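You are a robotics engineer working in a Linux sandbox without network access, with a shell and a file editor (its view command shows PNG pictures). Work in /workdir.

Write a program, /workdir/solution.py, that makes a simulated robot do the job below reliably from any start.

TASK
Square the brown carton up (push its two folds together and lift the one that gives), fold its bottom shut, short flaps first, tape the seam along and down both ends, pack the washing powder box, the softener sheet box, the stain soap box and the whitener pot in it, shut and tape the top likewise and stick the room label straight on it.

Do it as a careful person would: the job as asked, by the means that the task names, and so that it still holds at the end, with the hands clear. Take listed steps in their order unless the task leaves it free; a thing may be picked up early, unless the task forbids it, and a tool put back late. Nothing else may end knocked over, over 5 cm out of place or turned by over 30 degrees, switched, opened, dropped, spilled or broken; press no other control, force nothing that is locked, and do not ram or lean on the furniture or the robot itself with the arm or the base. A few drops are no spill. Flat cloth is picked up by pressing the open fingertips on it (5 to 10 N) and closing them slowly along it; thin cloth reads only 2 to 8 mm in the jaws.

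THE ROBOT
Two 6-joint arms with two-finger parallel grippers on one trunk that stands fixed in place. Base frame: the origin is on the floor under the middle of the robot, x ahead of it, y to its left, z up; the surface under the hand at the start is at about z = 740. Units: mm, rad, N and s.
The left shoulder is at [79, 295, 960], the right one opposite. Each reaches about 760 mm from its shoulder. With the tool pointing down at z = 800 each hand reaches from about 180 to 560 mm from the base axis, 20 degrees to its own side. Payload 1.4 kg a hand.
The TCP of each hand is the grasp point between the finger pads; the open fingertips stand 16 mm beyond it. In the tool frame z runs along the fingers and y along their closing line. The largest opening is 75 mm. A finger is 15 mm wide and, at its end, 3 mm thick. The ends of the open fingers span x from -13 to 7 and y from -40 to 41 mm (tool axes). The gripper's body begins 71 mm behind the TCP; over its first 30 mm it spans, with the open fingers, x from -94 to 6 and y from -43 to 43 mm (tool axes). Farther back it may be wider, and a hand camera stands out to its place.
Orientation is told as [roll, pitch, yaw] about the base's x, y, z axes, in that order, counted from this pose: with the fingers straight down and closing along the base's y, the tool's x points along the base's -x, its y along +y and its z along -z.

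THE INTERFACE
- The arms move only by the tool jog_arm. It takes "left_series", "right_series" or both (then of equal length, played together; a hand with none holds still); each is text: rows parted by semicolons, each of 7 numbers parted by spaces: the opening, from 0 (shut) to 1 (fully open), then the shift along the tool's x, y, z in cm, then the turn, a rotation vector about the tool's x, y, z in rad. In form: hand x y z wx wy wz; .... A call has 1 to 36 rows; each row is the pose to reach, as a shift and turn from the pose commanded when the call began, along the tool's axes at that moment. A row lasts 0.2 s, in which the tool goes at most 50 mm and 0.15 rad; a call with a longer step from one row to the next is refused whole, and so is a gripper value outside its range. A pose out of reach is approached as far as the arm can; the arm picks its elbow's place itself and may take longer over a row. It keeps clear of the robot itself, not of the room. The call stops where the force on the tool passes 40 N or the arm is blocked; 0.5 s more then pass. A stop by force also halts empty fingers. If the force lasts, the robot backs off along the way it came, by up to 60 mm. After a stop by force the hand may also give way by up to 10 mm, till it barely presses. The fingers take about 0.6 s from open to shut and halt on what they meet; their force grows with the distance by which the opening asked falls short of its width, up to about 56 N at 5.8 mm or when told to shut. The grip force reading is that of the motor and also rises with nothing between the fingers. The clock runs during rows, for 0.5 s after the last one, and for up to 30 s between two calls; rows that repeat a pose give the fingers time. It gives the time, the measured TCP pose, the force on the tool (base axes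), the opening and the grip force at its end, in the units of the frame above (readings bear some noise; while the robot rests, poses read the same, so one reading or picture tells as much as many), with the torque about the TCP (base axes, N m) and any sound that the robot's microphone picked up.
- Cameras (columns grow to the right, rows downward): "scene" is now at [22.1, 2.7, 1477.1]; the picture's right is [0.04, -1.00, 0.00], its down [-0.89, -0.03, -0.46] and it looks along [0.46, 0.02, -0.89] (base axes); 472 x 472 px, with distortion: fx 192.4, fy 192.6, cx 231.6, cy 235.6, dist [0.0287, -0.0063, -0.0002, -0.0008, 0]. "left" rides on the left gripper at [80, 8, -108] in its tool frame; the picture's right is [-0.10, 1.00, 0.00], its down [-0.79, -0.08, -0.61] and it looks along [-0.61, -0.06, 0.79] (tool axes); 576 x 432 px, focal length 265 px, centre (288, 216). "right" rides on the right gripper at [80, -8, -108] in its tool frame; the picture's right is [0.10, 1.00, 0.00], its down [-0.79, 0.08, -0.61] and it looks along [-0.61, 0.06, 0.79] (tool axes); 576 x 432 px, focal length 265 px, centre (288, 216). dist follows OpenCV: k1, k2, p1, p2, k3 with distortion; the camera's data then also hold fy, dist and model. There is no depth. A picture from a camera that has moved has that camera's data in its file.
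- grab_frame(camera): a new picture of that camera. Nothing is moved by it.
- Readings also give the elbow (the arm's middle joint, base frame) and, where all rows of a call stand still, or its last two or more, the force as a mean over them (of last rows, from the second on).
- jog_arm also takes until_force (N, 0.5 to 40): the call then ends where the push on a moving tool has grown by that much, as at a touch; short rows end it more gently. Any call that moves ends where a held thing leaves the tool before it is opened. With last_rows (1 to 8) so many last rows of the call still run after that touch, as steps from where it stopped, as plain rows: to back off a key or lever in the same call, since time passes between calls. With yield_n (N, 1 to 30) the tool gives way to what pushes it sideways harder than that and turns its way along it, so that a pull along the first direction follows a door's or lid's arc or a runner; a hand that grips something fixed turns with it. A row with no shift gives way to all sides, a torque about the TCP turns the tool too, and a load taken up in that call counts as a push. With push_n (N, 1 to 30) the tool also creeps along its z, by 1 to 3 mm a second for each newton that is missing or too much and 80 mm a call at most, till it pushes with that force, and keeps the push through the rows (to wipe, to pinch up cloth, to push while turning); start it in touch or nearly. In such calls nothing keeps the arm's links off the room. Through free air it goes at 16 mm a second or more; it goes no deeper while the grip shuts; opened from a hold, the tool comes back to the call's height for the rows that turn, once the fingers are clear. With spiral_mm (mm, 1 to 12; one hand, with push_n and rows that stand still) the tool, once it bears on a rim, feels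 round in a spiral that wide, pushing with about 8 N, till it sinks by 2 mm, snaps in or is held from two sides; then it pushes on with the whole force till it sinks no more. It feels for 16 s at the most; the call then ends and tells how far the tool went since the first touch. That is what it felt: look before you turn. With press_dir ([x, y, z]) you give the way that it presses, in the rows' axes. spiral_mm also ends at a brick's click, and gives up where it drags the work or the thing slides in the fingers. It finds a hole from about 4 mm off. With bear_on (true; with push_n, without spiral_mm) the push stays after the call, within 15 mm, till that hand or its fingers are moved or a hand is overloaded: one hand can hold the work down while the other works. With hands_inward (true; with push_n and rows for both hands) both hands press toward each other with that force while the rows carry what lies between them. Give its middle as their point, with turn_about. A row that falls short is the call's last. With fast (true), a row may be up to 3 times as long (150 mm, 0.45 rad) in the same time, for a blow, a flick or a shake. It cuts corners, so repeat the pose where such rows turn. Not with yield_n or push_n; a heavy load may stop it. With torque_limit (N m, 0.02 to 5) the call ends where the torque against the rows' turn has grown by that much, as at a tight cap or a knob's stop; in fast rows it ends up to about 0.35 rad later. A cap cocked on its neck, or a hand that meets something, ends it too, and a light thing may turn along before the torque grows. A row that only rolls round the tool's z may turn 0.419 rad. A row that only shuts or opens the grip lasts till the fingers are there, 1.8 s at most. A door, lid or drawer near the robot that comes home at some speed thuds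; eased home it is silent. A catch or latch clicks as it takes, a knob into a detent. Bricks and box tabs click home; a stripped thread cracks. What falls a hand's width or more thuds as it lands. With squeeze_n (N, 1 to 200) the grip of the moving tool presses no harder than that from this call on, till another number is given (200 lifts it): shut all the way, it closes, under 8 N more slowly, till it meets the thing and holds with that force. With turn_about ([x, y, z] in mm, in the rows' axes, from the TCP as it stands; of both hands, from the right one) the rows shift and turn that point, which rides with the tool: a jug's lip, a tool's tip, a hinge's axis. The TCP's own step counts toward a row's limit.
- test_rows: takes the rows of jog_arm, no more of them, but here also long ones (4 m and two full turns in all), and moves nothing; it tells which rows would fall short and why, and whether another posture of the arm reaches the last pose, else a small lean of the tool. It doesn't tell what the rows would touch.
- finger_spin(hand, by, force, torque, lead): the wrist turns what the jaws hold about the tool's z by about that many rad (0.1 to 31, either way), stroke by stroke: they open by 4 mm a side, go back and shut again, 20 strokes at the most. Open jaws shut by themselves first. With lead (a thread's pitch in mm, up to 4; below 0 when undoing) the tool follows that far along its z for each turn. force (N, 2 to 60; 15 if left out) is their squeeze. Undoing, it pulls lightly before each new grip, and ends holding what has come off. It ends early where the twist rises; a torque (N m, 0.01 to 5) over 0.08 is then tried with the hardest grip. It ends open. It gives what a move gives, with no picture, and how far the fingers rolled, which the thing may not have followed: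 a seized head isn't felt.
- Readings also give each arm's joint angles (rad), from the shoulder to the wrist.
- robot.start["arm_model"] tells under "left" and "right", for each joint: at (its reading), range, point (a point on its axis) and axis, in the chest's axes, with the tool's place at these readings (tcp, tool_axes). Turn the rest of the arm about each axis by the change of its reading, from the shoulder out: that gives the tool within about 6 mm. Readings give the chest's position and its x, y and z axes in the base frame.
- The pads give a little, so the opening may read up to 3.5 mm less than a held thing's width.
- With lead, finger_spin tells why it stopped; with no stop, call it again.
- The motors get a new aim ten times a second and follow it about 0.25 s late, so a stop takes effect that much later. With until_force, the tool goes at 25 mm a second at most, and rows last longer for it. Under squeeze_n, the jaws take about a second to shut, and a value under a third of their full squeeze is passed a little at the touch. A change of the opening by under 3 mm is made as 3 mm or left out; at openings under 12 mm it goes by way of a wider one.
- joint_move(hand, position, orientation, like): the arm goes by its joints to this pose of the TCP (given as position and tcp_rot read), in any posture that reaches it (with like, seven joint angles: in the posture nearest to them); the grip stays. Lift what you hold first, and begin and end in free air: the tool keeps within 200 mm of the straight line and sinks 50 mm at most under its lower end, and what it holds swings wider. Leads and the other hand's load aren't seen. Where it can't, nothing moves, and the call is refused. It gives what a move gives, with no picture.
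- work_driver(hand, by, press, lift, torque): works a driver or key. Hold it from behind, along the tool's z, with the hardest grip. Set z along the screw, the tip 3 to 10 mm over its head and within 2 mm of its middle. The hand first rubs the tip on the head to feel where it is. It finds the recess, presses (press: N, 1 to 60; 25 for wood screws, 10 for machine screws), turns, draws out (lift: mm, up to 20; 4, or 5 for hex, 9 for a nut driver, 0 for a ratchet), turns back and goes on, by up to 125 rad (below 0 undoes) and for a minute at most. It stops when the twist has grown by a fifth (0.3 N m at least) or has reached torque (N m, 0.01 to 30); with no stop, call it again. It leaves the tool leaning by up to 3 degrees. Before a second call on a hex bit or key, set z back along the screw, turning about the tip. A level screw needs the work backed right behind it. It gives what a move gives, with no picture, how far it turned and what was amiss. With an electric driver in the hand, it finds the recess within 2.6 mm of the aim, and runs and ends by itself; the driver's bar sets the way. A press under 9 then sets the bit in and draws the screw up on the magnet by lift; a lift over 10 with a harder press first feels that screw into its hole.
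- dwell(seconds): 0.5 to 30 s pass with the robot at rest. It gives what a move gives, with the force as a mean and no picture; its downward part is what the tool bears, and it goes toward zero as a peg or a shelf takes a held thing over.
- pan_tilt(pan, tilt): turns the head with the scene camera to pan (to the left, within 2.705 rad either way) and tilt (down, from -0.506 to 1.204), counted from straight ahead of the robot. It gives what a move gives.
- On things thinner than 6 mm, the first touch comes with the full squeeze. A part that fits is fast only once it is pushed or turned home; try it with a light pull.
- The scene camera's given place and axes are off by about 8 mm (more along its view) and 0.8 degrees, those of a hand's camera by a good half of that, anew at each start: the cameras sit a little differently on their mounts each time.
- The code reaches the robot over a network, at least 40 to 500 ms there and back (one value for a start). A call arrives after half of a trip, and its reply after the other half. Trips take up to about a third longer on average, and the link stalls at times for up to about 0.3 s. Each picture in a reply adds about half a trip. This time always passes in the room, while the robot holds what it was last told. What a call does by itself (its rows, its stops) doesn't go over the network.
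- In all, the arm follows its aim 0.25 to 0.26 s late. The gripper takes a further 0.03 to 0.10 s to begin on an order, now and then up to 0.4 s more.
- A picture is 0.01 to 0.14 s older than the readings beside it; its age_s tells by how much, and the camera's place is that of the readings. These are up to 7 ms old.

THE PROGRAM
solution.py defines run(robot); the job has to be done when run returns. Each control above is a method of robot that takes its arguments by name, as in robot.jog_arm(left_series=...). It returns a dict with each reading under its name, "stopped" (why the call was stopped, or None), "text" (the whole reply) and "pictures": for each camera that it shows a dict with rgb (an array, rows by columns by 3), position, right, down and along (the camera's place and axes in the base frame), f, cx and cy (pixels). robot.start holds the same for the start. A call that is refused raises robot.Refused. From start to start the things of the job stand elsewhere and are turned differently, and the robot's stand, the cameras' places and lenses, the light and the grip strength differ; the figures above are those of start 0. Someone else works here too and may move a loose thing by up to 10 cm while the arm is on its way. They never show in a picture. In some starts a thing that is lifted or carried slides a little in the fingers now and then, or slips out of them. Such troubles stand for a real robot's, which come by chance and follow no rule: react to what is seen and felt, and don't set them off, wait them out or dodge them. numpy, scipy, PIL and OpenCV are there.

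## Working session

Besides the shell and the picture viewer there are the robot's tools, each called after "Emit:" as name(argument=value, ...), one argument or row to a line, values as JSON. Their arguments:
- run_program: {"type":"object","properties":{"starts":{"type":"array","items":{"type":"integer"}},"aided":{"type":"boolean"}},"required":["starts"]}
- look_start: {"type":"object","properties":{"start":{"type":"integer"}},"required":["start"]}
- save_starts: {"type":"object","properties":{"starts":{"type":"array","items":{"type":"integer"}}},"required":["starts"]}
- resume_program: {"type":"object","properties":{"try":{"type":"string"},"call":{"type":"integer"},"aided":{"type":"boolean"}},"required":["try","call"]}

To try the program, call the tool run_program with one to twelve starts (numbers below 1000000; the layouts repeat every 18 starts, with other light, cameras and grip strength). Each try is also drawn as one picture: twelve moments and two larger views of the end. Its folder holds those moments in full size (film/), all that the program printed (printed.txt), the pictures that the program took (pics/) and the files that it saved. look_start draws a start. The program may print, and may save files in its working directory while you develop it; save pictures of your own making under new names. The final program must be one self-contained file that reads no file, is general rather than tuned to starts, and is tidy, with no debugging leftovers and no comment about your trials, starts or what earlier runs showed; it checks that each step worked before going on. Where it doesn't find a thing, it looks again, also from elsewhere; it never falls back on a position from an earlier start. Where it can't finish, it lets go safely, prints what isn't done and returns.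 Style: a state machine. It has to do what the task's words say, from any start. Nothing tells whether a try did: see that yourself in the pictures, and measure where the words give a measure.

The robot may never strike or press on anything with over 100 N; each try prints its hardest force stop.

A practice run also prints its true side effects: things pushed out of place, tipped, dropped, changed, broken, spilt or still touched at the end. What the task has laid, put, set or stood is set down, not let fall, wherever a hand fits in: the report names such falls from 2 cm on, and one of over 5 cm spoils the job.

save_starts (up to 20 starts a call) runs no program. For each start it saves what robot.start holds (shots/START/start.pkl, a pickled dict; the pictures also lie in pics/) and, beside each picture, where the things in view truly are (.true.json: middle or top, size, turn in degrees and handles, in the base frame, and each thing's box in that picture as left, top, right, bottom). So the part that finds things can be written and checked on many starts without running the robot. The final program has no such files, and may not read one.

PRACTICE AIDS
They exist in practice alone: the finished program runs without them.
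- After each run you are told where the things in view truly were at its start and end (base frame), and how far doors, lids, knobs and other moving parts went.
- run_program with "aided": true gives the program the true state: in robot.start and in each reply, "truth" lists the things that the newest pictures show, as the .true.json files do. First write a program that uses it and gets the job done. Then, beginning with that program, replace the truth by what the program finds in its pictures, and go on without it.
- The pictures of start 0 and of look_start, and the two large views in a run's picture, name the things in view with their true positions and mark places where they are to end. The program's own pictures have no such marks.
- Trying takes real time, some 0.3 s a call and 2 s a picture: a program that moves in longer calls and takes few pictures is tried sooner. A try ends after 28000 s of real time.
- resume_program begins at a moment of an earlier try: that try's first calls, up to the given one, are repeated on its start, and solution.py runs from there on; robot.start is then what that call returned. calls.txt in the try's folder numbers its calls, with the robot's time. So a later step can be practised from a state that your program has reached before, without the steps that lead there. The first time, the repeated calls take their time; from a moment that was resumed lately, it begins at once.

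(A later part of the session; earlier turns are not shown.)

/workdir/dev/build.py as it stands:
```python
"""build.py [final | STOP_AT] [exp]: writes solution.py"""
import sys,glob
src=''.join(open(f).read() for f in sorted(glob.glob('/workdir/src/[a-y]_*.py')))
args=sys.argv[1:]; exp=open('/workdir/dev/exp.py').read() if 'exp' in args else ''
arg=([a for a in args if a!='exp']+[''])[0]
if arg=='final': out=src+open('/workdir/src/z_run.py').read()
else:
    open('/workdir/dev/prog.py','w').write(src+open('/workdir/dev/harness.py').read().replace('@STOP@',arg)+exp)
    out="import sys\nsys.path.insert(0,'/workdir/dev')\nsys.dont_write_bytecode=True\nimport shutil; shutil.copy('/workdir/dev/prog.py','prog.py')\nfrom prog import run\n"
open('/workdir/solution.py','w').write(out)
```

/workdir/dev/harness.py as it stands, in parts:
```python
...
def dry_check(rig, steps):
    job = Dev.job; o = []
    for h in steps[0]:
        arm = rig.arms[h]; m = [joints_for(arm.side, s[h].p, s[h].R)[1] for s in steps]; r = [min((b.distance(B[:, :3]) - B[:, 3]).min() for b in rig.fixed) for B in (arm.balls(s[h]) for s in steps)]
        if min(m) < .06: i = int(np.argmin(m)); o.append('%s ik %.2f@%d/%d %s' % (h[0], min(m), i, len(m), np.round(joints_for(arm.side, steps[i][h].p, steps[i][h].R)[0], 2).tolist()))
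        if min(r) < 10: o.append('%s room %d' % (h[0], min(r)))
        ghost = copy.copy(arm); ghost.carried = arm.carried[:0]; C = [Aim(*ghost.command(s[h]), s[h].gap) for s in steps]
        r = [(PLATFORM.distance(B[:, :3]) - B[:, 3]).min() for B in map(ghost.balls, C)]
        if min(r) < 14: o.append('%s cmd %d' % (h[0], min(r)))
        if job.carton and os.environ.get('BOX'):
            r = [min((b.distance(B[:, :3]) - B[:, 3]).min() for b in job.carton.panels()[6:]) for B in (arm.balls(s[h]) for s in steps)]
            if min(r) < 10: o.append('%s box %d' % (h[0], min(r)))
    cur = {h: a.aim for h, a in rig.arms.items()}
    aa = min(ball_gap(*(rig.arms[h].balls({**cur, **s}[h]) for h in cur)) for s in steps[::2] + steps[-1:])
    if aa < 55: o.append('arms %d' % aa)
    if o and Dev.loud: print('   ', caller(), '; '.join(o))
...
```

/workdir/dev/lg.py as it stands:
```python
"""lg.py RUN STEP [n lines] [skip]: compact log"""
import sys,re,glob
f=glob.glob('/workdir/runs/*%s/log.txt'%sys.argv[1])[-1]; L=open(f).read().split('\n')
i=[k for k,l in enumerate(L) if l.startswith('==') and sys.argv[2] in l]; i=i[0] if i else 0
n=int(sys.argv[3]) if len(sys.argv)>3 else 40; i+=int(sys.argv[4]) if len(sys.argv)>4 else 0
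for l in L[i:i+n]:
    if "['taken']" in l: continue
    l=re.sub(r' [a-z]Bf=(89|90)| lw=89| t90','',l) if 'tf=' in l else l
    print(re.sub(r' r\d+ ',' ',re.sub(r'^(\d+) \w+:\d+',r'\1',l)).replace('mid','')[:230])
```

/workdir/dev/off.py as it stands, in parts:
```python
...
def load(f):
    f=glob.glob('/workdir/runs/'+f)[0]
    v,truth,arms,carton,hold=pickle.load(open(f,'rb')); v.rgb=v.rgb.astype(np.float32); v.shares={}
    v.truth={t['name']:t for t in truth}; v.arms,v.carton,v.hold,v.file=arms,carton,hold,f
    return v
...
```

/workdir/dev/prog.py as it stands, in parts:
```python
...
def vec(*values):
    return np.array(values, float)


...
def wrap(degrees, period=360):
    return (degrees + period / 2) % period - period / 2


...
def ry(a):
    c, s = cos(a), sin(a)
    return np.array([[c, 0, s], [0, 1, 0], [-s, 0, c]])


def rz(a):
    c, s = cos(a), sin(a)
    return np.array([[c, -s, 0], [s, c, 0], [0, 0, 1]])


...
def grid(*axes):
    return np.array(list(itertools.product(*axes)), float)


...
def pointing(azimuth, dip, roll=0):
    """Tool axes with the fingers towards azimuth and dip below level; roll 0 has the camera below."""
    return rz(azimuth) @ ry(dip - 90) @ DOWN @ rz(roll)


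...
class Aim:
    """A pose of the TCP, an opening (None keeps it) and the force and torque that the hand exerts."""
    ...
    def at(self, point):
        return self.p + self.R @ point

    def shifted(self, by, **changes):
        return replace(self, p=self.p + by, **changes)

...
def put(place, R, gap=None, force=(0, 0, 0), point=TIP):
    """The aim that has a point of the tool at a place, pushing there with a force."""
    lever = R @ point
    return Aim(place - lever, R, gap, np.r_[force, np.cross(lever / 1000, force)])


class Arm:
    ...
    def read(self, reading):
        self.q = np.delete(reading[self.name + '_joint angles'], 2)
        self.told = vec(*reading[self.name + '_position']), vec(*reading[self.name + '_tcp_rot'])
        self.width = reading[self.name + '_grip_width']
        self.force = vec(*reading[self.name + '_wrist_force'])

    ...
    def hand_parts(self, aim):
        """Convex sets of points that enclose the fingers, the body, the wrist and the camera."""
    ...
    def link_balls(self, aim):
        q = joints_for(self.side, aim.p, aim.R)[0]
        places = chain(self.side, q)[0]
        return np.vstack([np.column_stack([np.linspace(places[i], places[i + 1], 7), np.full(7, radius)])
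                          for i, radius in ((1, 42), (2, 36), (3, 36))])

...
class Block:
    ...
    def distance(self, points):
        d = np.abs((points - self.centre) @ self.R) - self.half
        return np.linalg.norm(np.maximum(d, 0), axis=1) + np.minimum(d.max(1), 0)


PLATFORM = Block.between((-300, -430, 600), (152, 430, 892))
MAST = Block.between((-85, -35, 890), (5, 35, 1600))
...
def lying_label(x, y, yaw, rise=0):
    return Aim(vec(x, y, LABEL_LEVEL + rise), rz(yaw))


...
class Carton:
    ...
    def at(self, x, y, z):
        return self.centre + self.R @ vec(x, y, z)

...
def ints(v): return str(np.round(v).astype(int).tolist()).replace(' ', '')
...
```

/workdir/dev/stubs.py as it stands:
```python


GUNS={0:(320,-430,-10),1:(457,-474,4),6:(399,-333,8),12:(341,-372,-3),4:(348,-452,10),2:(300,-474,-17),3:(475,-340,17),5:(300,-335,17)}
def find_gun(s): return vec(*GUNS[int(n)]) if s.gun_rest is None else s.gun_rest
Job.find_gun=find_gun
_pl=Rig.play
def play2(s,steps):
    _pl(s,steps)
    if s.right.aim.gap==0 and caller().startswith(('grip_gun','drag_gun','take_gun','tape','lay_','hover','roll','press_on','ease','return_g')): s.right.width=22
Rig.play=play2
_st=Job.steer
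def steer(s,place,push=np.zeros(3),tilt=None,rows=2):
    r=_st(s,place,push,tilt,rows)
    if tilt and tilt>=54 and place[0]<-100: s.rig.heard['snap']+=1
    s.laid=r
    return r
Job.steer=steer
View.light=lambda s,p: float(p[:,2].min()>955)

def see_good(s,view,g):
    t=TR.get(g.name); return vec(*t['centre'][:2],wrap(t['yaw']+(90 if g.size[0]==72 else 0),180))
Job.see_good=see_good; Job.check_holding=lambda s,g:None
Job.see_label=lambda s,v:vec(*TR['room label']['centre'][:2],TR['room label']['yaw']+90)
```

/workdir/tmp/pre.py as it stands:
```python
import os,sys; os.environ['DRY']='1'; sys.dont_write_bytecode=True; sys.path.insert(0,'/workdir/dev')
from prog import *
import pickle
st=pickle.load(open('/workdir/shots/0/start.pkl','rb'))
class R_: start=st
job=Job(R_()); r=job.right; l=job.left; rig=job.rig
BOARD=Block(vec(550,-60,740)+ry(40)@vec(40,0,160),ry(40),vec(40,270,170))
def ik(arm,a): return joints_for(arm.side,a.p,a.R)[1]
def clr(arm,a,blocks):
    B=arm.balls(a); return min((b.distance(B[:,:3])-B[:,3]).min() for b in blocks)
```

```bash
cd /workdir && cat > tmp/bd.py <<'E'
exec(open('/workdir/tmp/pre.py').read())
import glob,json
for s in (1,4,9,16):
    f=sorted(glob.glob(f'/workdir/runs/116_start{s}/ck_*'+'.pkl'))[-1]; name,_,state,rg=pickle.load(open(f,'rb'))
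    b=rg['fixed'][2]; print(s,b.centre-ry(40)@vec(40,0,160), state['carton'].centre, state['carton'].yaw)
for n in range(18):
    fs=glob.glob(f'/workdir/shots/{n}/pics/*true.json')
    TR={t['name']:t for f in fs for t in json.load(open(f))['things']}
    if n==0: print(list(TR))
    for k,t in TR.items():
        if 'leaflet' in k or 'board' in k or 'sheet' in k and 'box' not in k: print(n,{a:b for a,b in t.items() if a!='box'})
E
python tmp/bd.py | cut -c1-250; ls runs/116_start9/pics | head -80 | tr '\n' ' '
```

```text
1 [708.4 -60.  740. ] [401.7 -40.  863. ] 1.527979247064252
4 [564.8 -60.  740. ] [398.8 -11.6 792. ] -20.943611297201713
9 [538.9 -60.  740. ] [386.6 -12.2 792. ] -21.985752398567186
16 [725.6 -60.  740. ] [386.5 -21.7 792. ] -19.40581969294142
['brown carton', 'washing powder box', 'brown carton inside', 'softener sheet box', 'stain soap box', 'whitener pot', 'room label', 'brown carton left bottom flap', 'brown carton left wall', 'brown carton front bottom flap', 'brown carton left top fl
000_left.json 000_left.png 000_right.json 000_right.png 000_scene.json 000_scene.png 007_scene.json 007_scene.png 011_left.json 011_left.png 014_left.json 014_left.png 016_left.json 016_left.png 019_left.json 019_left.png 021_left.json 021_left.png 024_left.json 024_left.png 026_left.json 026_left.png 031_right.json 031_right.png 034_right.json 034_right.png 037_right.json 037_right.png 040_right.json 040_right.png 043_right.json 043_right.png 045_right.json 045_right.png 048_right.json 048_right.png 052_scene.json 052_scene.png 062_scene.json 062_scene.png 072_scene.json 072_scene.png 101_scene.json 101_scene.png 110_scene.json 110_scene.png 120_scene.json 120_scene.png 171_scene.json 171_scene.png 185_scene.json 185_scene.png 187_scene.json 187_scene.png 189_right.json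 189_right.png 203_right.json 203_right.png 210_right.json 210_right.png 216_right.json 216_right.png 256_scene.json 256_scene.png 287_scene.json 287_scene.png 308_scene.json 308_scene.png 315_scene.json 315_scene.png 333_left.json 333_left.png 334_scene.json 334_scene.png 337_scene.json 337_scene.png 339_left.json 339_left.png 358_left.json 358_left.png 
```

```bash
cd /workdir && python - <<'E'
s=open('/workdir/dev/harness.py').read()
s=s.replace('''        if min(r) < 10: o.append('%s room %d' % (h[0], min(r)))
        ghost''','''        if min(r) < 10:
            a = steps[int(np.argmin(r))][h]; L = arm.link_balls(a)[3:]
            D = np.array([[b.distance(P).min() for P in arm.hand_parts(a)][:6] + [999] * (not len(arm.carried)) + [(b.distance(L[:, :3]) - L[:, 3]).min()] for b in rig.fixed]); i, j = np.unravel_index(D.argmin(), D.shape)
            o.append('%s room %d %s-%s' % (h[0], min(r), 'ffbwcgl'[j], 'PMB'[i]))
        ghost''')
open('/workdir/dev/harness.py','w').write(s)
E
python dev/build.py; CK=116_start16/ck_*fold_long_top python dev/dry2.py 4 2>&1 | cut -c1-200 | uniq | tail -11; sed -n '/^GUN_LEVEL\|^ROLLER\|^HUB\|^GUN_POINTS\|^GUN_/p' src/b_see.py; grep -n -B2 -A22 "^ROLLER\|^HUB" src/b_see.py | head -70
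```

```text
    tape_far_:1672 arms 54
    hover:1609 r room 4 l-M
    hover:1609 r room -13 l-M
    hover:1609 r room -14 l-M
    press_on:1615 r room -10 l-M
    press_on:1616 r room -4 l-M
    roll:1630 r room -3 l-M
    roll:1630 r room -3 l-M; r cmd 12
    roll:1630 r room -3 l-M; r cmd 6
    tape_near:1713 r room 9 c-P
fold_long_top_flaps@0 take_gun@32 tape_far_end@40 tape_seam@58 tape_near_end@83 lay_gun_down@100 return_gun@106 end@116 clock 208 real 3  
ROLLER, HUB, GUN_LEVEL = vec(141.5, -50.5, 0), vec(35.5, 8.5, 0), TABLE + 29
GUN_FACES = {RED: [disc(HUB, 37, 23.5)] + prism(oblong(-152, -27.7, -27, -6.3, 17.5), 35),
GUN_POINTS = np.vstack([disc(centre, radius, z)[::2] for centre, radius in ((HUB, 54), (ROLLER, 12)) for z in (-29, 29)]
275-
276-# The gun's x runs from its handle towards its roller, its z across the tape.
277:ROLLER, HUB, GUN_LEVEL = vec(141.5, -50.5, 0), vec(35.5, 8.5, 0), TABLE + 29
278-GUN_FACES = {RED: [disc(HUB, 37, 23.5)] + prism(oblong(-152, -27.7, -27, -6.3, 17.5), 35),
279-             ORANGE: prism(disc(HUB, 54, 24), 48)}
280-GUN_POINTS = np.vstack([disc(centre, radius, z)[::2] for centre, radius in ((HUB, 54), (ROLLER, 12)) for z in (-29, 29)]
281-                       + [grid((-153, -93, -33), (-29, -5), (-17, 17))])
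282-
283-
284-def gun_scene(views, gun):
285-    return [(view, placed(faces, gun.p, gun.R), colour) for view in views for colour, faces in GUN_FACES.items()]
286-
287-
288-def lying_gun(x, y, yaw):
289-    return Aim(vec(x, y, GUN_LEVEL), rz(yaw))
290-
291-
292-# The label's x runs along it, from the end that overhangs its feeder.
293-LABEL_LENGTH, LABEL_LEVEL = 114.0, TABLE + 75
294-LABEL = oblong(-57, -38, 57, 38, 0)
295-LABEL_BODY, LABEL_HEADER = grid((-50, -25, 0, 25), (-31, 31), [0]), grid((42, 50), (-28, 0, 28), [0])
296-FEEDER_RIM = np.vstack([grid((-15, 20, 55), (-46, 46), [0]), grid([66], (-25, 25), [0])])
297-FEEDER_SIDES = np.vstack([grid((-15, 25, 60), [55], (-30, -55)), grid([-28], (-10, 35), [-62])])
298-
299-
```

Emit:
resume_program(
  try="116_start16",
  call=434,
  aided=true,
)

```text
start 16: the program ran to its end; ended at 929 s after 106 calls; force stops 0; side effects: kit carton front top is still touched; kit gun is still touched; picture: runs/118_start16/film.png
truly, at the start (base frame, mm): brown carton middle [456.0, -47.0, 742.0], turned -105.0 degrees; washing powder box middle [554.0, 195.0, 760.0], turned 40.0 degrees; brown carton inside top [415.0, -36.0, 818.0], turned -105.0 degrees; softener sheet box middle [499.0, 261.0, 757.0], turned 40.0 degrees; stain soap box middle [408.0, 303.0, 757.0], turned 40.0 degrees; whitener pot middle [474.0, 358.0, 764.0], turned 40.0 degrees; room label middle [721.0, -442.0, 815.0], turned -113.0 degrees; brown carton back bottom flap middle [333.0, -169.0, 751.0], turned to 0.0 degrees (shut 90.0, open 0.0); brown carton front bottom flap middle [373.0, -25.0, 742.0], turned to 0.0 degrees (shut 90.0, open 0.0); brown carton left bottom flap middle [385.0, 8.0, 748.0], turned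 to 0.0 degrees (shut 90.0, open 0.0); brown carton back wall middle [417.0, -192.0, 751.0], turned to 178.0 degrees (shut 90.0, open 0.0); brown carton left wall middle [465.0, -13.0, 748.0], turned to 2.0 degrees (shut 90.0, open 0.0); brown carton back top flap middle [500.0, -214.0, 751.0], turned to 0.0 degrees (shut 90.0, open 0.0); brown carton front top flap middle [539.0, -70.0, 742.0], turned to 0.0 degrees (shut 90.0, open 0.0); brown carton left top flap middle [545.0, -35.0, 748.0], turned to 0.0 degrees (shut 90.0, open 0.0); goods tray middle [497.0, 263.0, 746.0], turned 40.0 degrees
truly, at the end (base frame, mm): brown carton middle [407.0, 52.0, 790.0], turned -19.0 degrees; washing powder box middle [386.0, 17.0, 763.0], turned -20.0 degrees; softener sheet box middle [371.0, -35.0, 760.0], turned -19.0 degrees; stain soap box middle [353.0, -44.0, 786.0], turned 72.0 degrees; whitener pot middle [378.0, 18.0, 799.0], turned 39.0 degrees; room label middle [721.0, -442.0, 815.0], turned -113.0 degrees; brown carton front top flap middle [395.0, 16.0, 838.0], turned to 90.4 degrees (shut 90.0, open 0.0); brown carton back top flap middle [376.0, -59.0, 838.0], turned to 90.3 degrees (shut 90.0, open 0.0); red tape gun middle [190.0, 39.0, 916.0], turned -17.0 degrees; brown carton back wall middle [363.0, -95.0, 790.0], turned to 92.6 degrees (shut 90.0, open 0.0); brown carton left top flap middle [316.0, 4.0, 834.0], turned to 90.1 degrees (shut 90.0, open 0.0); brown carton left wall middle [280.0, 15.0, 790.0], turned to 87.4 degrees (shut 90.0, open 0.0); goods tray middle [497.0, 265.0, 746.0], turned 39.0 degrees; carton leaflet middle [814.0, -58.0, 873.0], turned -89.0 degrees
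truly, parts that move: brown carton back bottom flap turns from 90 (shut) to 0 (open) degrees: 0 at the start, -1.3 to 90.4 on the way, 90 at the end; brown carton front bottom flap turns from 90 (shut) to 0 (open) degrees: 0 at the start, -13.7 to 90.4 on the way, 90 at the end; brown carton left bottom flap turns from 90 (shut) to 0 (open) degrees: 0 at the start, -18.8 to 157.3 on the way, 89.7 at the end; brown carton back wall turns from 90 (shut) to 0 (open) degrees: 178 at the start, 45 to 178 on the way, 92.6 at the end; brown carton left wall turns from 90 (shut) to 0 (open) degrees: 2 at the start, 2 to 135 on the way, 87.4 at the end; brown carton back top flap turns from 90 (shut) to 0 (open) degrees: 0 at the start, -0.2 to 90.3 on the way, 90.3 at the end; brown carton front top flap turns from 90 (shut) to 0 (open) degrees: 0 at the start, -2.7 to 90.4 on the way, 90.4 at the end; brown carton left top flap turns from 90 (shut) to 0 (open) degrees: 0 at the start, -100 to 100.1 on the way, 90.1 at the end
resume 116_start16/ck_434_fold_long_top_flaps.sig 0.001
tape_near_end: the tape tore
TROUBLE 540 tape_near_end the tape tore mid(385,-21,790) y-19 t90 btf=90 ftf=90 ltf=90 lw=87
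fold_long_top_flaps@434 take_gun@468 tape_far_end@478 tape_seam@499 tape_near_end@530 end@540 clock 929 real 312 mid(385,-21,790) y-19 t90 btf=90 ftf=90 ltf=90 lw=87
```

```bash
cd /workdir && python dev/lg.py 118_start16 fold_long_top_flaps 40 | cut -c1-200 | sed 's/(38[0-9],-2[0-9],790) y-19//'; python dev/lg.py 118_start16 tape_far_end 90 | cut -c1-200 | sed 's/ lw=87//; s/ btf=90 ftf=90//'
```

```text
== 434 fold_long_top_flaps clock 0
435 l[350,71,939] e[-2,3,-1] w64 F9 r[315,-113,902] e[-2,0,0] w2 F7  ltf=58 lw=87 rtf=91
436 l[346,73,888] e[-7,5,-2] w64 F3  ltf=58 lw=87 rtf=91
437 l[350,69,870] e[-2,1,0] w64 F4  ltf=58 lw=87 rtf=91
438 l[351,68,847] e[-3,1,-5] w64 F4  ltf=74 lw=87 rtf=91
439 l[353,68,834] e[-1,0,-4] w64 F5  ltf=89 lw=87 rtf=91
440 l[352,69,833] e[-2,2,-5] w3 F7  ltf=91 lw=87 rtf=91
441 r[323,-90,896] e[-2,0,-4] w2 F6 l[352,70,833] e[-1,1,0] w3 F10  ltf=91 lw=87 rtf=91
442 r[330,-81,897] e[-1,-2,-5] w2 F9 l[352,68,833] e[-1,0,0] w3 F1  btf=7 ltf=91 lw=87 rtf=91
443 r[334,-69,900] e[0,-2,-3] w2 F9 l[351,70,833] e[-2,1,0] w3 F7 (384,-22,790) y-18 btf=16 ltf=91 lw=87 rtf=91
444 r[338,-58,896] e[1,-3,-2] w2 F11 l[351,69,833] e[-3,1,0] w3 F13 (384,-22,790) y-18 btf=27 ltf=91 lw=87 rtf=91
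445 r[343,-46,888] e[2,-2,1] w2 F10 l[350,68,833] e[-5,0,0] w3 F10 (384,-22,790) y-18 btf=43 ltf=91 lw=87 rtf=91
446 r[346,-35,873] e[3,0,2] w2 F8 l[351,70,833] e[-5,1,0] w3 F12  btf=61 ltf=91 lw=87 rtf=91
447 r[345,-28,856] e[2,2,1] w2 F8 l[352,71,833] e[-4,2,0] w3 F9  btf=80 ltf=91 lw=87 rtf=91
448 r[347,-28,845] e[2,2,2] w2 F9 l[352,71,833] e[-4,4,0] w3 F11  btf=90 ltf=91 lw=87 rtf=91
449 r[341,-35,843] e[-1,4,1] w2 F11 l[352,71,833] e[-5,3,-1] w3 F12  btf=90 ltf=91 lw=87 rtf=91
450 r[340,-41,840] e[-3,2,-2] w2 F15 l[352,70,833] e[-5,2,0] w3 F12  btf=90 ltf=91 lw=87 rtf=91
451 l[353,72,834] e[0,1,1] w45 F3  btf=90 ltf=90 lw=87 rtf=91
452 l[358,68,935] e[5,-2,-3] w45 F3  btf=90 ltf=90 lw=87 rtf=91
454 l[388,93,900] e[-2,1,-2] w2 F7  btf=90 ltf=90 lw=87 rtf=91
455 l[379,72,898] e[-3,1,-2] w2 F8 r[343,-42,839] e[1,1,1] w2 F17  btf=90 ltf=90 lw=87 rtf=91
456 l[380,60,902] e[0,1,1] w2 F8 r[339,-42,841] e[-1,1,2] w2 F11  btf=90 ftf=5 ltf=90 lw=87 rtf=91
457 l[376,48,900] e[2,2,2] w2 F6 r[339,-39,842] e[-2,3,4] w2 F13  btf=90 ftf=14 ltf=90 lw=87 rtf=91
458 l[373,37,896] e[3,2,3] w2 F9 r[344,-34,843] e[3,9,6] w2 F13  btf=90 ftf=24 ltf=90 lw=87 rtf=91
459 l[372,36,896] e[5,1,4] w2 F10 r[338,-39,841] e[-1,9,5] w2 F12  btf=90 ftf=26 ltf=90 lw=87 rtf=91
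460 l[368,22,886] e[6,-1,6] w2 F8 r[339,-41,842] e[-1,8,7] w2 F17  btf=90 ftf=42 ltf=90 lw=87 rtf=91
461 l[365,14,876] e[7,-2,10] w2 F9 r[339,-42,840] e[-2,8,6] w2 F15  btf=90 ftf=55 ltf=90 lw=87 rtf=91
462 l[357,11,851] e[2,-2,3] w2 F8 r[339,-44,838] e[-2,5,4] w2 F16  btf=90 ftf=81 ltf=90 lw=87 rtf=91
463 l[357,11,841] e[0,0,2] w2 F9 r[342,-45,838] e[-1,3,3] w2 F16  btf=90 ftf=90 ltf=90 lw=87 rtf=91
464 l[360,9,842] e[2,-1,1] w2 F7 r[340,-45,841] e[-1,0,5] w2 F13  btf=90 ftf=90 ltf=90 lw=87 rtf=91
465 dwell   btf=90 ftf=90 ltf=90 lw=87 rtf=91
466 l[387,79,929] e[3,1,-1] w2 F4 r[324,-94,936] e[2,4,6] w2 F5  btf=53 ftf=51 ltf=88 lw=87 rtf=91
   fit see_carto:1275 [-1.6 -0.7  0.7  0. ] 67 / 89  btf=53 ftf=51 ltf=88 lw=87 rtf=91
   seen [384.9 -22.4 792. ] yaw -18.7 corner 90.0 [90,90,52,52] wash[385,17,763]y-19t0 soft[371,-34,760]y-18t0 stai[353,-44,786]y72t0 whit[377,18,799]y40t0
== 468 take_gun clock 823
   fit see_gun:1445 [ 397.5 -431.9   52.6] 95 / 126 F(406,53,790) L(279,15,790) y-19 btf=53 ftf=51 ltf=88 lw=87 rtf=91
471 r[383,-477,822] e[-2,0,1] w75 F3 F(406,53,790) L(279,15,790) y-19 btf=53 ftf=51 ltf=88 lw=87 rtf=91
== 478 tape_far_end clock 840
480 G[45,-6,65] b71 roll-1 f[0,0,2] true[29,-2,62] (384,-21,790) y-19 btf=53 ftf=51 ltf=88 rtf=91
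   fit see_hold:1505 [-3.   0.3  0.6 -0.7  1.6  0.4] 134 / 194 (384,-21,790) y-19 btf=53 ftf=51 ltf=88 rtf=91
482 l[310,3,920] e[-1,1,-4] w73 F7 (384,-21,790) y-19 btf=53 ftf=51 ltf=88 rtf=91
483 l[306,9,883] e[-5,6,-6] w73 F3 (384,-21,790) y-19 btf=53 ftf=51 ltf=88 rtf=91
484 l[307,7,868] e[-7,8,-9] w69 F5 (384,-21,790) y-19 btf=55 ftf=58 ltf=88 rtf=91
485 l[304,10,849] e[-12,14,-13] w54 F10 (386,-21,790) y-19 btf=74 ftf=79 ltf=89 rtf=91
486 l[303,11,838] e[-18,19,-10] w46 F23 (386,-21,790) y-18 btf=85 ftf=90 ltf=90 rtf=91
487 l[304,12,838] e[-22,25,-10] w46 F23 (386,-21,790) y-18 btf=85 ftf=90 ltf=90 rtf=91
488 G[146,-9,-28] b84 roll-3 f[-1,0,2] true[127,-10,-33] (386,-21,790) y-18 btf=85 ftf=90 ltf=90 rtf=91
489 G[144,-2,-49] b86 roll-1 f[0,0,1] true[128,2,-52] (386,-21,790) y-18 btf=85 ftf=90 ltf=90 rtf=91
490 G[143,-1,-54] b86 roll-1 f[-1,0,0] true[128,0,-56] (386,-21,790) y-18 btf=85 ftf=90 ltf=90 rtf=91
491 G[143,0,-54] b85 roll-1 f[-1,0,1] true[126,2,-56] (386,-21,790) y-18 btf=85 ftf=90 ltf=90 rtf=91
492 G[143,0,-49] b85 roll-1 f[-2,0,1] true[128,3,-52] (386,-21,790) y-18 btf=85 ftf=90 ltf=90 rtf=91
  # 493 ['heard: rip']
493 G[142,2,-48] b82 roll-0 f[-5,0,0] true[128,2,-51] l[302,12,838] e[-9,9,-6] w46 F14 (386,-21,790) y-18 btf=84 ftf=90 ltf=90 rtf=91
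494 G[136,4,-51] b82 roll0 f[-10,-1,0] true[128,2,-52] l[303,11,839] e[-8,8,-5] w46 F15 (386,-21,790) y-18 btf=84 ftf=90 ltf=90 rtf=91
  # 495 ['heard: rip']
495 G[133,5,-39] b81 roll0 f[-10,-3,3] true[126,3,-40] l[303,10,839] e[-8,8,-5] w46 F15 (386,-21,790) y-19 btf=84 ftf=90 ltf=90 rtf=91
496 G[131,3,-29] b80 roll0 f[-10,-3,2] true[125,0,-31] l[303,10,839] e[-8,8,-5] w46 F15 (386,-21,790) y-19 btf=84 ftf=90 ltf=90 rtf=91
  # 497 ['heard: rip']
497 G[131,-1,-21] b79 roll0 f[-10,-2,2] true[127,-2,-23] l[303,11,839] e[-8,8,-5] w46 F16 (385,-21,790) y-19 btf=77 ftf=90 ltf=90 rtf=91
498 G[132,-1,-13] b79 roll0 f[-10,-2,2] true[125,-2,-15] l[303,10,839] e[-8,8,-5] w46 F15 (385,-21,790) y-19 btf=77 ftf=90 ltf=90 rtf=91
499 G[135,-4,-17] b82 roll-1 f[-1,-1,2] true[128,-2,-22] l[301,13,837] e[-10,11,-7] w46 F22 (385,-21,790) y-19 btf=76 ftf=90 ltf=90 rtf=91
== 499 tape_seam clock 881
500 G[132,-5,-9] b81 roll-1 f[-1,0,2] true[125,-1,-15] (385,-21,790) y-19 btf=76 ftf=90 ltf=90 rtf=91
501 G[129,0,16] b80 roll-1 f[-2,-1,1] true[121,2,10] (385,-21,790) y-19 btf=75 ftf=90 ltf=90 rtf=91
502 G[92,7,32] b74 roll0 f[0,0,0] true[83,10,25] (385,-21,790) y-19 btf=76 ftf=90 ltf=90 rtf=91
503 G[99,3,31] b73 roll0 f[0,0,-1] true[91,5,24] (385,-21,790) y-19 btf=76 ftf=90 ltf=90 rtf=91
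504 G[101,5,27] b73 roll1 f[0,0,-1] true[94,7,21] (385,-21,790) y-19 btf=79 ftf=90 ltf=90 rtf=91
505 G[104,7,21] b72 roll2 f[0,0,-4] true[97,9,17] (385,-21,790) y-19 btf=83 ftf=90 ltf=90 rtf=91
  # 506 ['heard: rip']
506 G[100,3,11] b73 roll2 f[-1,-2,-7] true[94,8,8] (385,-21,790) y-19 ltf=90 rtf=91
  # 507 ['heard: rip']
507 G[79,-4,11] b73 roll1 f[-1,0,-9] true[74,-3,8] (385,-21,790) y-19 ltf=90 rtf=91
508 G[78,-1,12] b72 roll2 f[-1,0,-10] true[72,2,8] (385,-21,790) y-19 ltf=90 rtf=91
  # 509 ['heard: rip']
509 G[71,1,13] b71 roll2 f[-1,0,-9] true[64,4,8] (385,-21,790) y-19 ltf=90 rtf=91
510 l[308,0,879] e[-3,-2,0] w46 F4 (385,-21,790) y-19 ltf=90 rtf=91
511 l[312,197,890] e[1,4,1] w46 F5 (385,-21,790) y-19 ltf=90 rtf=91
  # 513 ['heard: rip']
513 G[45,5,13] b69 roll2 f[-1,-1,-9] true[38,5,8] (385,-21,790) y-19 ltf=90 rtf=91
514 G[28,2,14] b64 roll2 f[-1,-1,-8] true[22,2,8] (385,-21,790) y-19 ltf=90 rtf=91
  # 515 ['heard: rip']
515 G[4,3,15] b59 roll2 f[-1,-1,-8] true[-2,2,8] (385,-21,790) y-19 ltf=90 rtf=91
516 G[-16,1,15] b55 roll3 f[-3,-4,-5] true[-20,2,8] (385,-21,790) y-19 ltf=90 rtf=91
  # 517 ['heard: rip']
517 G[-42,2,17] b51 roll3 f[-2,-1,-8] true[-47,3,7] (385,-21,790) y-19 ltf=90 rtf=91
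518 G[-51,1,18] b48 roll3 f[-1,0,-9] true[-56,0,7] (385,-21,790) y-19 ltf=90 rtf=91
519 G[-55,0,17] b45 roll3 f[-3,-2,-8] true[-58,-1,8] (385,-21,790) y-19 ltf=90 rtf=91
  # 520 ['heard: rip']
520 G[-64,-1,18] b44 roll2 f[-2,-2,-8] true[-66,-4,8] (385,-21,790) y-19 ltf=90 rtf=91
   fit see_carto:1275 [ 2.3 -2.8  0.2  0. ] 53 / 71 (385,-21,790) y-19 ltf=90
   seen [387.1 -25.2 792. ] yaw -18.6 corner 90.0 [90,90,90,90] wash[386,17,763]y-20t0 soft[371,-35,760]y-19t0 stai[353,-44,786]y72t0 whit[378,18,799]y39t0
522 l[451,-48,894] e[-2,-1,0] w3 F12 (385,-21,790) y-19 ltf=90
523 l[449,-46,857] e[-5,2,-2] w3 F3 (385,-21,790) y-19 ltf=90
524 l[444,-41,836] e[-12,8,-9] w3 F19 (385,-21,790) y-19 ltf=90
525 l[446,-41,838] e[-16,11,-8] w3 F20 (385,-21,790) y-19 ltf=90
  # 526 ['heard: rip']
526 G[-80,-2,13] b43 roll2 f[-3,-2,-8] true[-84,-5,6] (385,-21,790) y-19 ltf=90
527 G[-88,-4,13] b40 roll1 f[-1,0,-10] true[-90,-7,7] (385,-21,790) y-19 ltf=90
528 G[-93,-5,12] b37 roll1 f[-3,-1,-9] true[-95,-8,7] (385,-21,790) y-19 ltf=90
529 G[-94,-5,12] b37 roll0 f[-3,-1,-9] true[-94,-10,8] (385,-21,790) y-19 ltf=90
  # 530 ['heard: rip']
530 G[-97,-3,13] b37 roll1 f[-1,1,-11] true[-99,-7,7] (385,-21,790) y-19 ltf=90
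== 530 tape_near_end clock 918
531 G[-92,-5,12] b39 roll-1 f[1,1,-1] true[-93,-6,8] (385,-21,790) y-19 ltf=90
532 G[-121,0,10] b37 roll-2 f[0,0,2] true[-120,-3,7] (385,-21,790) y-19 ltf=90
533 G[-129,-1,6] b36 roll-2 f[-1,-1,2] true[-129,-3,3] (385,-21,790) y-19 ltf=90
534 G[-130,-4,-13] b36 roll-2 f[1,2,0] true[-128,-6,-15] (385,-21,790) y-19 ltf=90
  # 535 ['heard: rip']
535 G[-129,4,-13] b36 roll-1 f[5,3,-1] true[-128,2,-14] l[443,-40,837] e[-10,8,-7] w3 F15 (385,-21,790) y-19 ltf=90
536 G[-129,3,-11] b36 roll0 f[10,2,-1] true[-130,1,-13] l[440,-39,834] e[-13,9,-10] w3 F17 (385,-21,790) y-19 ltf=90
  # 537 ['heard: rip']
537 G[-126,-2,-27] b36 roll-0 f[8,0,0] true[-129,-2,-29] l[440,-39,834] e[-14,8,-10] w3 F17 (385,-21,790) y-19 ltf=90
538 G[-127,-2,-35] b37 roll-0 f[9,1,-1] true[-130,-1,-38] l[440,-39,834] e[-14,8,-10] w3 F18 (385,-21,790) y-19 ltf=90
  # 539 ['heard: rip']
539 G[-128,1,-46] b37 roll-1 f[8,0,0] true[-129,-1,-49] l[440,-40,835] e[-13,8,-9] w3 F18 (385,-21,790) y-19 ltf=90
  # 540 ['heard: snap, rip']
540 G[-128,1,-53] b37 roll-0 f[8,-1,0] true[-129,0,-56] l[440,-39,835] e[-13,8,-9] w3 F18 (385,-21,790) y-19 ltf=90
TROUBLE the tape tore
```

```bash
cd /workdir && sed -n '1,242p' src/b_see.py; sed -n '292,335p' src/b_see.py
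```

```text
# ---------------------------------------------------------------- pictures

# Colours are log(red / green) and log(blue / green), counted from the table's grey.
BROWN, RED, ORANGE = (0.21, -0.28), (0.78, -0.06), (0.56, -0.51)
BLUE, PINK, YELLOW, GREEN, TEAL = (-0.4, 0.5), (0.45, 0.25), (0.17, -1.3), (-0.75, -0.52), (-0.3, 0.0)
CARD_FACE, PRINTED, PAPER = 'lit card', 'lit, with white print', 'paper'


class View:
    """A picture with its camera; hidden marks the pixels in which the robot sees itself."""

    def __init__(self, picture):
        self.rgb = picture['rgb'].astype(np.float32)
        self.position = vec(*picture['position'])
        self.axes = np.column_stack([picture['right'], picture['down'], picture['along']])
        self.focal = vec(picture['f'], picture.get('fy', picture['f']))
        self.middle = vec(picture['cx'], picture['cy'])
        self.dist = vec(*picture.get('dist', np.zeros(5)))
        self.from_above = self.position[2] > 1400
        self.hidden = np.zeros(self.rgb.shape[:2], np.uint8)
        self.white = np.full(3, 150.0)
        self.shares = {}

    def posed(self, position, axes):
        view = copy.copy(self)
        view.position, view.axes = position, axes
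        return view

    def nudged(self, by):
        """With the camera shifted (mm) and turned (mrad) along its own axes."""
        return self.posed(self.position + self.axes @ by[:3], self.axes @ from_rotvec(by[3:] / 1000))

    def depth(self, points):
        return (points - self.position) @ self.axes[:, 2]

    def project(self, points):
        local = (np.atleast_2d(points) - self.position) @ self.axes
        x, y = (local[:, :2] / np.maximum(local[:, 2:], 5)).T
        if self.dist.any():
            k1, k2, p1, p2, _ = self.dist
            r2 = np.minimum(x * x + y * y, 4)
            gain = 1 + k1 * r2 + k2 * r2 * r2
            x, y = (x * gain + 2 * p1 * x * y + p2 * (r2 + 2 * x * x),
                    y * gain + p1 * (r2 + 2 * y * y) + 2 * p2 * x * y)
        return self.middle + self.focal * np.column_stack([x, y])

    def on_level(self, pixels, z):
        """Where the rays through these pixels meet the height z."""
        flat = ((np.atleast_2d(pixels) - self.middle) / self.focal).reshape(-1, 1, 2)
        flat = cv2.undistortPoints(flat, np.eye(3), self.dist).reshape(-1, 2)
        rays = np.column_stack([flat, np.ones(len(flat))]) @ self.axes.T
        return self.position + rays * (z - self.position[2]) / np.minimum(rays[:, 2:], -1e-3)

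    def paint(self, faces):
        mask = np.zeros(self.hidden.shape, np.uint8)
        for face in faces:
            cv2.fillConvexPoly(mask, np.round(self.project(face) * 8).astype(np.int32), 1, shift=3)
        return mask

    def hide(self, solids, margin):
        for points in solids:
            points = points[self.depth(points) > 15]
            if len(points) > 2:
                cv2.fillConvexPoly(self.hidden, cv2.convexHull(self.project(points).astype(np.int32)), 1)
        self.hidden = cv2.dilate(self.hidden, np.ones((2 * margin + 1,) * 2, np.uint8))

    def sample(self, image, pixels, outside=0.0):
        return map_coordinates(image, [pixels[..., 1], pixels[..., 0]], order=1, cval=outside, output=np.float32)

    def sees(self, points):
        return (self.sample(self.hidden, self.project(points), 1) < 0.01) & (self.depth(points) > 15)

    def table_colours(self):
        points = grid(range(230, 700, 10), range(-450, 450, 10), [TABLE])
        pixels = self.project(points[self.sees(points)]).astype(int)
        return self.rgb[pixels[:, 1], pixels[:, 0]]

    def chroma(self):
        logs = np.log(self.rgb / self.white.astype(np.float32) + 0.05)
        return logs[..., ::2] - logs[..., 1:2]

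    def brightness(self):
        return (self.rgb / self.white.astype(np.float32)).mean(2)

    def light(self, points):
        return float(np.median(self.sample(self.brightness(), self.project(points))))

    def likeness(self, colour, slack):
        chroma, strength = self.chroma(), norm(colour)
        along = chroma @ vec(*colour) / strength
        across = np.abs(chroma @ vec(-colour[1], colour[0])) / strength
        share = np.clip(along / strength, 0, 1) * np.clip(2 - across / (0.04 + slack * np.abs(along)), 0, 1)
        return share * np.clip(6.5 - 3 * along / strength, 0, 1) if colour == BROWN else share

    def share(self, colour):
        """How much of a colour each pixel has, from 0 to about 1."""
        if colour not in self.shares:
            if colour == CARD_FACE:
                share = self.share(BROWN) * np.minimum(self.brightness(), 1)
            elif colour == PAPER:
                share = np.clip(((self.rgb / self.white).max(2) - 0.65) / 0.7, 0, 1)
            elif colour[0] == PRINTED:
                share, light = self.likeness(colour[1], 0.4), (self.rgb / self.white).max(2)
                share = share * np.clip(2.5 * light / np.percentile(np.r_[light[share > 0.8], 1], 70) - 1, 0, 1)
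                share = np.clip(np.maximum(1.3 * share, (self.brightness() - 1.05) / 0.35), 0, 1)
            else:
                share = self.likeness(colour, 0.25)
            self.shares[colour] = share.astype(np.float32)
        return self.shares[colour]

    def patches(self, colour, z, least):
        """The patches of a colour that cover at least so many mm2 at height z, as points on that level."""
        mask = ((self.share(colour) > 0.6) & (self.hidden == 0)).astype(np.uint8)
        count, labels, stats, _ = cv2.connectedComponentsWithStats(mask, connectivity=4)
        found = []
        for label in np.nonzero(stats[1:, cv2.CC_STAT_AREA] >= 12)[0] + 1:
            points = self.on_level(np.argwhere(labels == label)[:, ::-1].astype(float), z)
            middle = points.mean(0)
            area = cv2.contourArea(cv2.convexHull(points[:, :2].astype(np.float32)))
            if area >= least and 120 < middle[0] < 800 and abs(middle[1]) < 650:
                found.append((area, points))
        return [points for _, points in sorted(found, key=lambda item: -item[0])]


def table_grey(views):
    """The colour that the bare table has in these pictures of one camera."""
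    colours = np.vstack([view.table_colours() for view in views])
    colours = colours[(colours.mean(1) > 80) & (colours.mean(1) < 225)]
    chroma = np.log(colours[:, ::2] + 1) - np.log(colours[:, 1:2] + 1)
    centre = vec(-0.06, 0.03)
    for radius in (0.2, 0.15, 0.08, 0.05, 0.04):
        near = np.linalg.norm(chroma - centre, axis=1) < radius
        centre = chroma[near].mean(0)
    return np.median(colours[near], axis=0)


class Edges:
    """Points on the outline of some faces, each paired with the nearest edge of a colour in the picture."""

    def __init__(self, view, faces, colour, reach):
        corners = view.project(np.vstack(faces))
        spots, first = [], 0
        for face in faces:
            for i in range(len(face)):
                a, b = first + i, first + (i + 1) % len(face)
                count = int(np.clip(norm(corners[b] - corners[a]) / 6, 1, 20))
                spots += [(a, b, (k + 0.5) / count) for k in range(count)]
            first += len(face)
        a, b, t = np.array(spots).T
        self.a, self.b, self.t = a.astype(int), b.astype(int), t[:, None]
        pixels = self.pixels(view, faces)
        normal = (corners[self.b] - corners[self.a])[:, ::-1] * (1, -1)
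        normal /= np.linalg.norm(normal, axis=1, keepdims=True) + 1e-9
        painted = view.paint(faces)
        ahead, behind = (view.sample(painted, pixels + s * normal, 1) for s in (2, -2))
        normal *= np.sign(behind - ahead)[:, None]
        keep = (np.minimum(ahead, behind) < 0.05) & (np.maximum(ahead, behind) > 0.5)
        keep &= view.sample(view.hidden, pixels, 1) < 0.01
        self.expected = int(keep.sum())

        steps = np.arange(-reach - 2, reach + 2.1, 0.5)
        lines = pixels[:, None] + steps[:, None] * normal[:, None]
        fall = -2 * gaussian_filter1d(view.sample(view.share(colour), lines), 2, axis=1, order=1)
        fall[view.sample(view.hidden, lines + 2 * normal[:, None], 1) > 0.01] = 0
        best = 3 + (fall * np.exp(-0.5 * (steps / reach) ** 2))[:, 3:-3].argmax(1)
        before, peak, after = (fall[np.arange(len(best)), best + k] for k in (-1, 0, 1))
        keep &= (peak > 0.07) & (peak >= before) & (peak >= after) & (before * after > 0)
        offset = steps[best] + 0.25 * (before - after) / np.minimum(before - 2 * peak + after, -1e-9)
        self.a, self.b, self.t, self.normal = self.a[keep], self.b[keep], self.t[keep], normal[keep]
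        self.found = (pixels + offset[:, None] * normal)[keep]

    def pixels(self, view, faces):
        corners = np.vstack(faces)
        return view.project(corners[self.a] * (1 - self.t) + corners[self.b] * self.t)

    def misses(self, view, faces):
        return ((self.pixels(view, faces) - self.found) * self.normal).sum(1)


@dataclass
class Fit:
    x: np.ndarray
    matched: int
    expected: int

    def good(self, share=0.6, least=25):
        return self.matched >= max(least, share * self.expected)


def fit_outlines(scene, guess, spread, reaches, also=None):
    """Fit parameters x so that the outlines of scene(x), a list of (view, faces, colour), lie on the edges seen.

    spread is how far x may be from the guess, reaches are the search widths (px) of the rounds, and also(x)
    may give further misses.
    """
    guess, spread = np.asarray(guess, float), np.asarray(spread, float)
    x = guess.copy()
    for reach in reaches:
        edges = [Edges(*item, reach) for item in scene(x)]

        def misses(values):
            parts = [e.misses(view, faces) for e, (view, faces, _) in zip(edges, scene(values))]
            return np.concatenate(parts + ([also(values)] if also else []))

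        now = misses(x)
        slopes = np.column_stack([(misses(x + step) - now) * 100 for step in np.diag(spread) / 100])
        step, noise = np.zeros(len(x)), max(1.2, reach / 4)
        for _ in range(6):
            weights = 1 / (1 + ((now + slopes @ step) / noise) ** 2) / noise ** 2
            step = -np.linalg.solve(slopes.T @ (weights[:, None] * slopes) + np.eye(len(x)),
                                    slopes.T @ (weights * now) + (x - guess) / spread)
        x = x + step * spread
    return Fit(x, int((np.abs(misses(x)) < 1.6).sum()), sum(e.expected for e in edges))


def best_overlap(scene, candidates):
    """The candidate whose faces cover most of their colour and least else."""
    def gain(x):
        total = 0.0
        for view, faces, colour in scene(x):
            inside = (view.paint(faces) > view.hidden)
            total += (view.share(colour)[inside] - 0.5).sum() / view.focal[0] ** 2
        return total
    return max(candidates, key=gain)


def fingertips(views):
    """The pixels of the two open fingertips, which stay dark in all pictures of one hand's camera."""
    brightest = np.max([view.rgb.mean(2) for view in views], axis=0)
    tips = []
    for left in (175, 321):
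        window = brightest[150:225, left:left + 80]
        dark = window < (np.percentile(window, 70) + np.percentile(window, 4)) / 2
        labels = cv2.connectedComponents(dark.astype(np.uint8))[1]
        rows, columns = np.nonzero(labels == np.bincount(labels[-1], dark[-1]).argmax())
        tips.append((left + columns[rows <= rows.min() + 3].mean(), 150 + rows.min()))
    return np.array(tips)


# ---------------------------------------------------------------- shapes

# The label's x runs along it, from the end that overhangs its feeder.
LABEL_LENGTH, LABEL_LEVEL = 114.0, TABLE + 75
LABEL = oblong(-57, -38, 57, 38, 0)
LABEL_BODY, LABEL_HEADER = grid((-50, -25, 0, 25), (-31, 31), [0]), grid((42, 50), (-28, 0, 28), [0])
FEEDER_RIM = np.vstack([grid((-15, 20, 55), (-46, 46), [0]), grid([66], (-25, 25), [0])])
FEEDER_SIDES = np.vstack([grid((-15, 25, 60), [55], (-30, -55)), grid([-28], (-10, 35), [-62])])


def lying_label(x, y, yaw, rise=0):
    return Aim(vec(x, y, LABEL_LEVEL + rise), rz(yaw))


def label_scene(views, label):
    return [(view, placed([LABEL], label.p, label.R), PAPER) for view in views]


def label_likeness(view, places, yaw):
    """How much each of these places looks like a white label with a teal header on a dark feeder."""
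    def seen(image, spots, outside):
        points = (places[:, None] + spots @ rz(yaw).T).reshape(-1, 3)
        values = np.where(view.sees(points), view.sample(image, view.project(points)), outside)
        return values.reshape(len(places), -1).mean(1)

    light = np.minimum(view.brightness(), 1.3)
    return (seen(light, LABEL_BODY, 0) - seen(light, FEEDER_RIM, 1) - seen(light, FEEDER_SIDES, 1)
            + 0.5 * seen(view.share(TEAL), LABEL_HEADER, 0))


def feeder_block(label, overhang=0):
    return Block(label.at(vec(23 - overhang / 2, 0, -37)), label.R, vec(54 + overhang / 2, 56, 38))


@dataclass(frozen=True)
class Good:
    """A thing to be packed: its length, width and height, and the y and z of its foot's place in the carton."""
    name: str
    colour: tuple
    size: tuple
    seat: tuple

    @property
    def round(self):
        return self.size[0] == self.size[1]
```

```bash
cd /workdir && cat > tmp/lab.py <<'E'
exec(open('/workdir/tmp/pre.py').read())
import glob,json
L=[]
for n in range(18):
    TR={t['name']:t for f in glob.glob(f'/workdir/shots/{n}/pics/*true.json') for t in json.load(open(f))['things']}
    if 'room label' in TR: t=TR['room label']; L.append((n,*t['centre'][:2],wrap(t['yaw']+90,180)))
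print(ints(L))
def grip(label,x,dip,dl,roll): return put(label.at(vec(x,0,0)),label.R@ry(dip)@rz(dl)@pointing(0,0,roll),45.)
for roll in (90,-90):
  for dl in (0,20,35):
    o=[]
    for dip in (15,25):
        m=[ik(r,grip(lying_label(*p[1:]),-41,dip,dl,roll)) for p in L]
        b=[ik(r,grip(lying_label(*p[1:]),-41,dip,dl,roll).shifted(rz(p[3])@vec(-55,0,25))) for p in L]
        up=[ik(r,grip(lying_label(*p[1:]),-41,dip,dl,roll).shifted(rz(p[3])@vec(30,0,80))) for p in L]
        o.append('%5.2f %5.2f %5.2f'%(min(m),min(b),min(up)))
    for dip in (20,30,45,60):
        m=[];c=[]
        for x,yaw in grid((385,410),(-15,-25)):
            a=grip(Aim(vec(x,-20,845)+rz(yaw)@vec(0,28,0),rz(yaw)),-41,dip,dl,roll); m.append(ik(r,a)); c.append(clr(r,a,[PLATFORM,MAST]))
        o.append('%d:%5.2f %d'%(dip,min(m),min(c)))
    print(roll,dl,' | '.join(o))
E
python tmp/lab.py
```

```text
[[0,550,-365,-18],[1,680,-435,-4],[2,631,-426,-5],[3,620,-360,2],[4,580,-457,11],[5,691,-411,19],[6,658,-393,-23],[7,641,-505,11],[8,549,-405,-1],[9,519,-370,0],[10,722,-501,-2],[11,632,-403,-1],[12,576,-403,8],[13,628,-446,11],[14,619,-370,0],[15,624,-381,-4],[16,721,-442,-23],[17,691,-385,-16]]
90 0 -0.08 -0.22  0.37 |  0.33  0.23  0.38 | 20:-0.98 -7 | 30:-1.08 21 | 45:-1.06 65 | 60:-0.95 87
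90 20 -0.01 -0.15  0.39 |  0.35  0.29  0.02 | 20:-0.38 -6 | 30:-0.55 15 | 45:-0.66 53 | 60:-0.71 84
90 35 -0.63 -0.38 -0.81 | -0.94 -0.58 -1.22 | 20:-0.03 -12 | 30:-0.22 10 | 45:-0.43 42 | 60:-0.56 74
-90 0 -0.22 -0.40  0.29 |  0.15  0.09  0.18 | 20: 0.31 7 | 30: 0.49 35 | 45: 0.54 82 | 60: 0.48 109
-90 20 -0.10 -0.23  0.10 | -0.13 -0.29 -0.07 | 20: 0.39 -5 | 30: 0.55 24 | 45: 0.81 72 | 60: 1.09 101
-90 35 -0.60 -1.06 -0.42 | -0.65 -0.95 -0.53 | 20: 0.42 -10 | 30: 0.62 18 | 45: 0.69 63 | 60: 0.81 101
```

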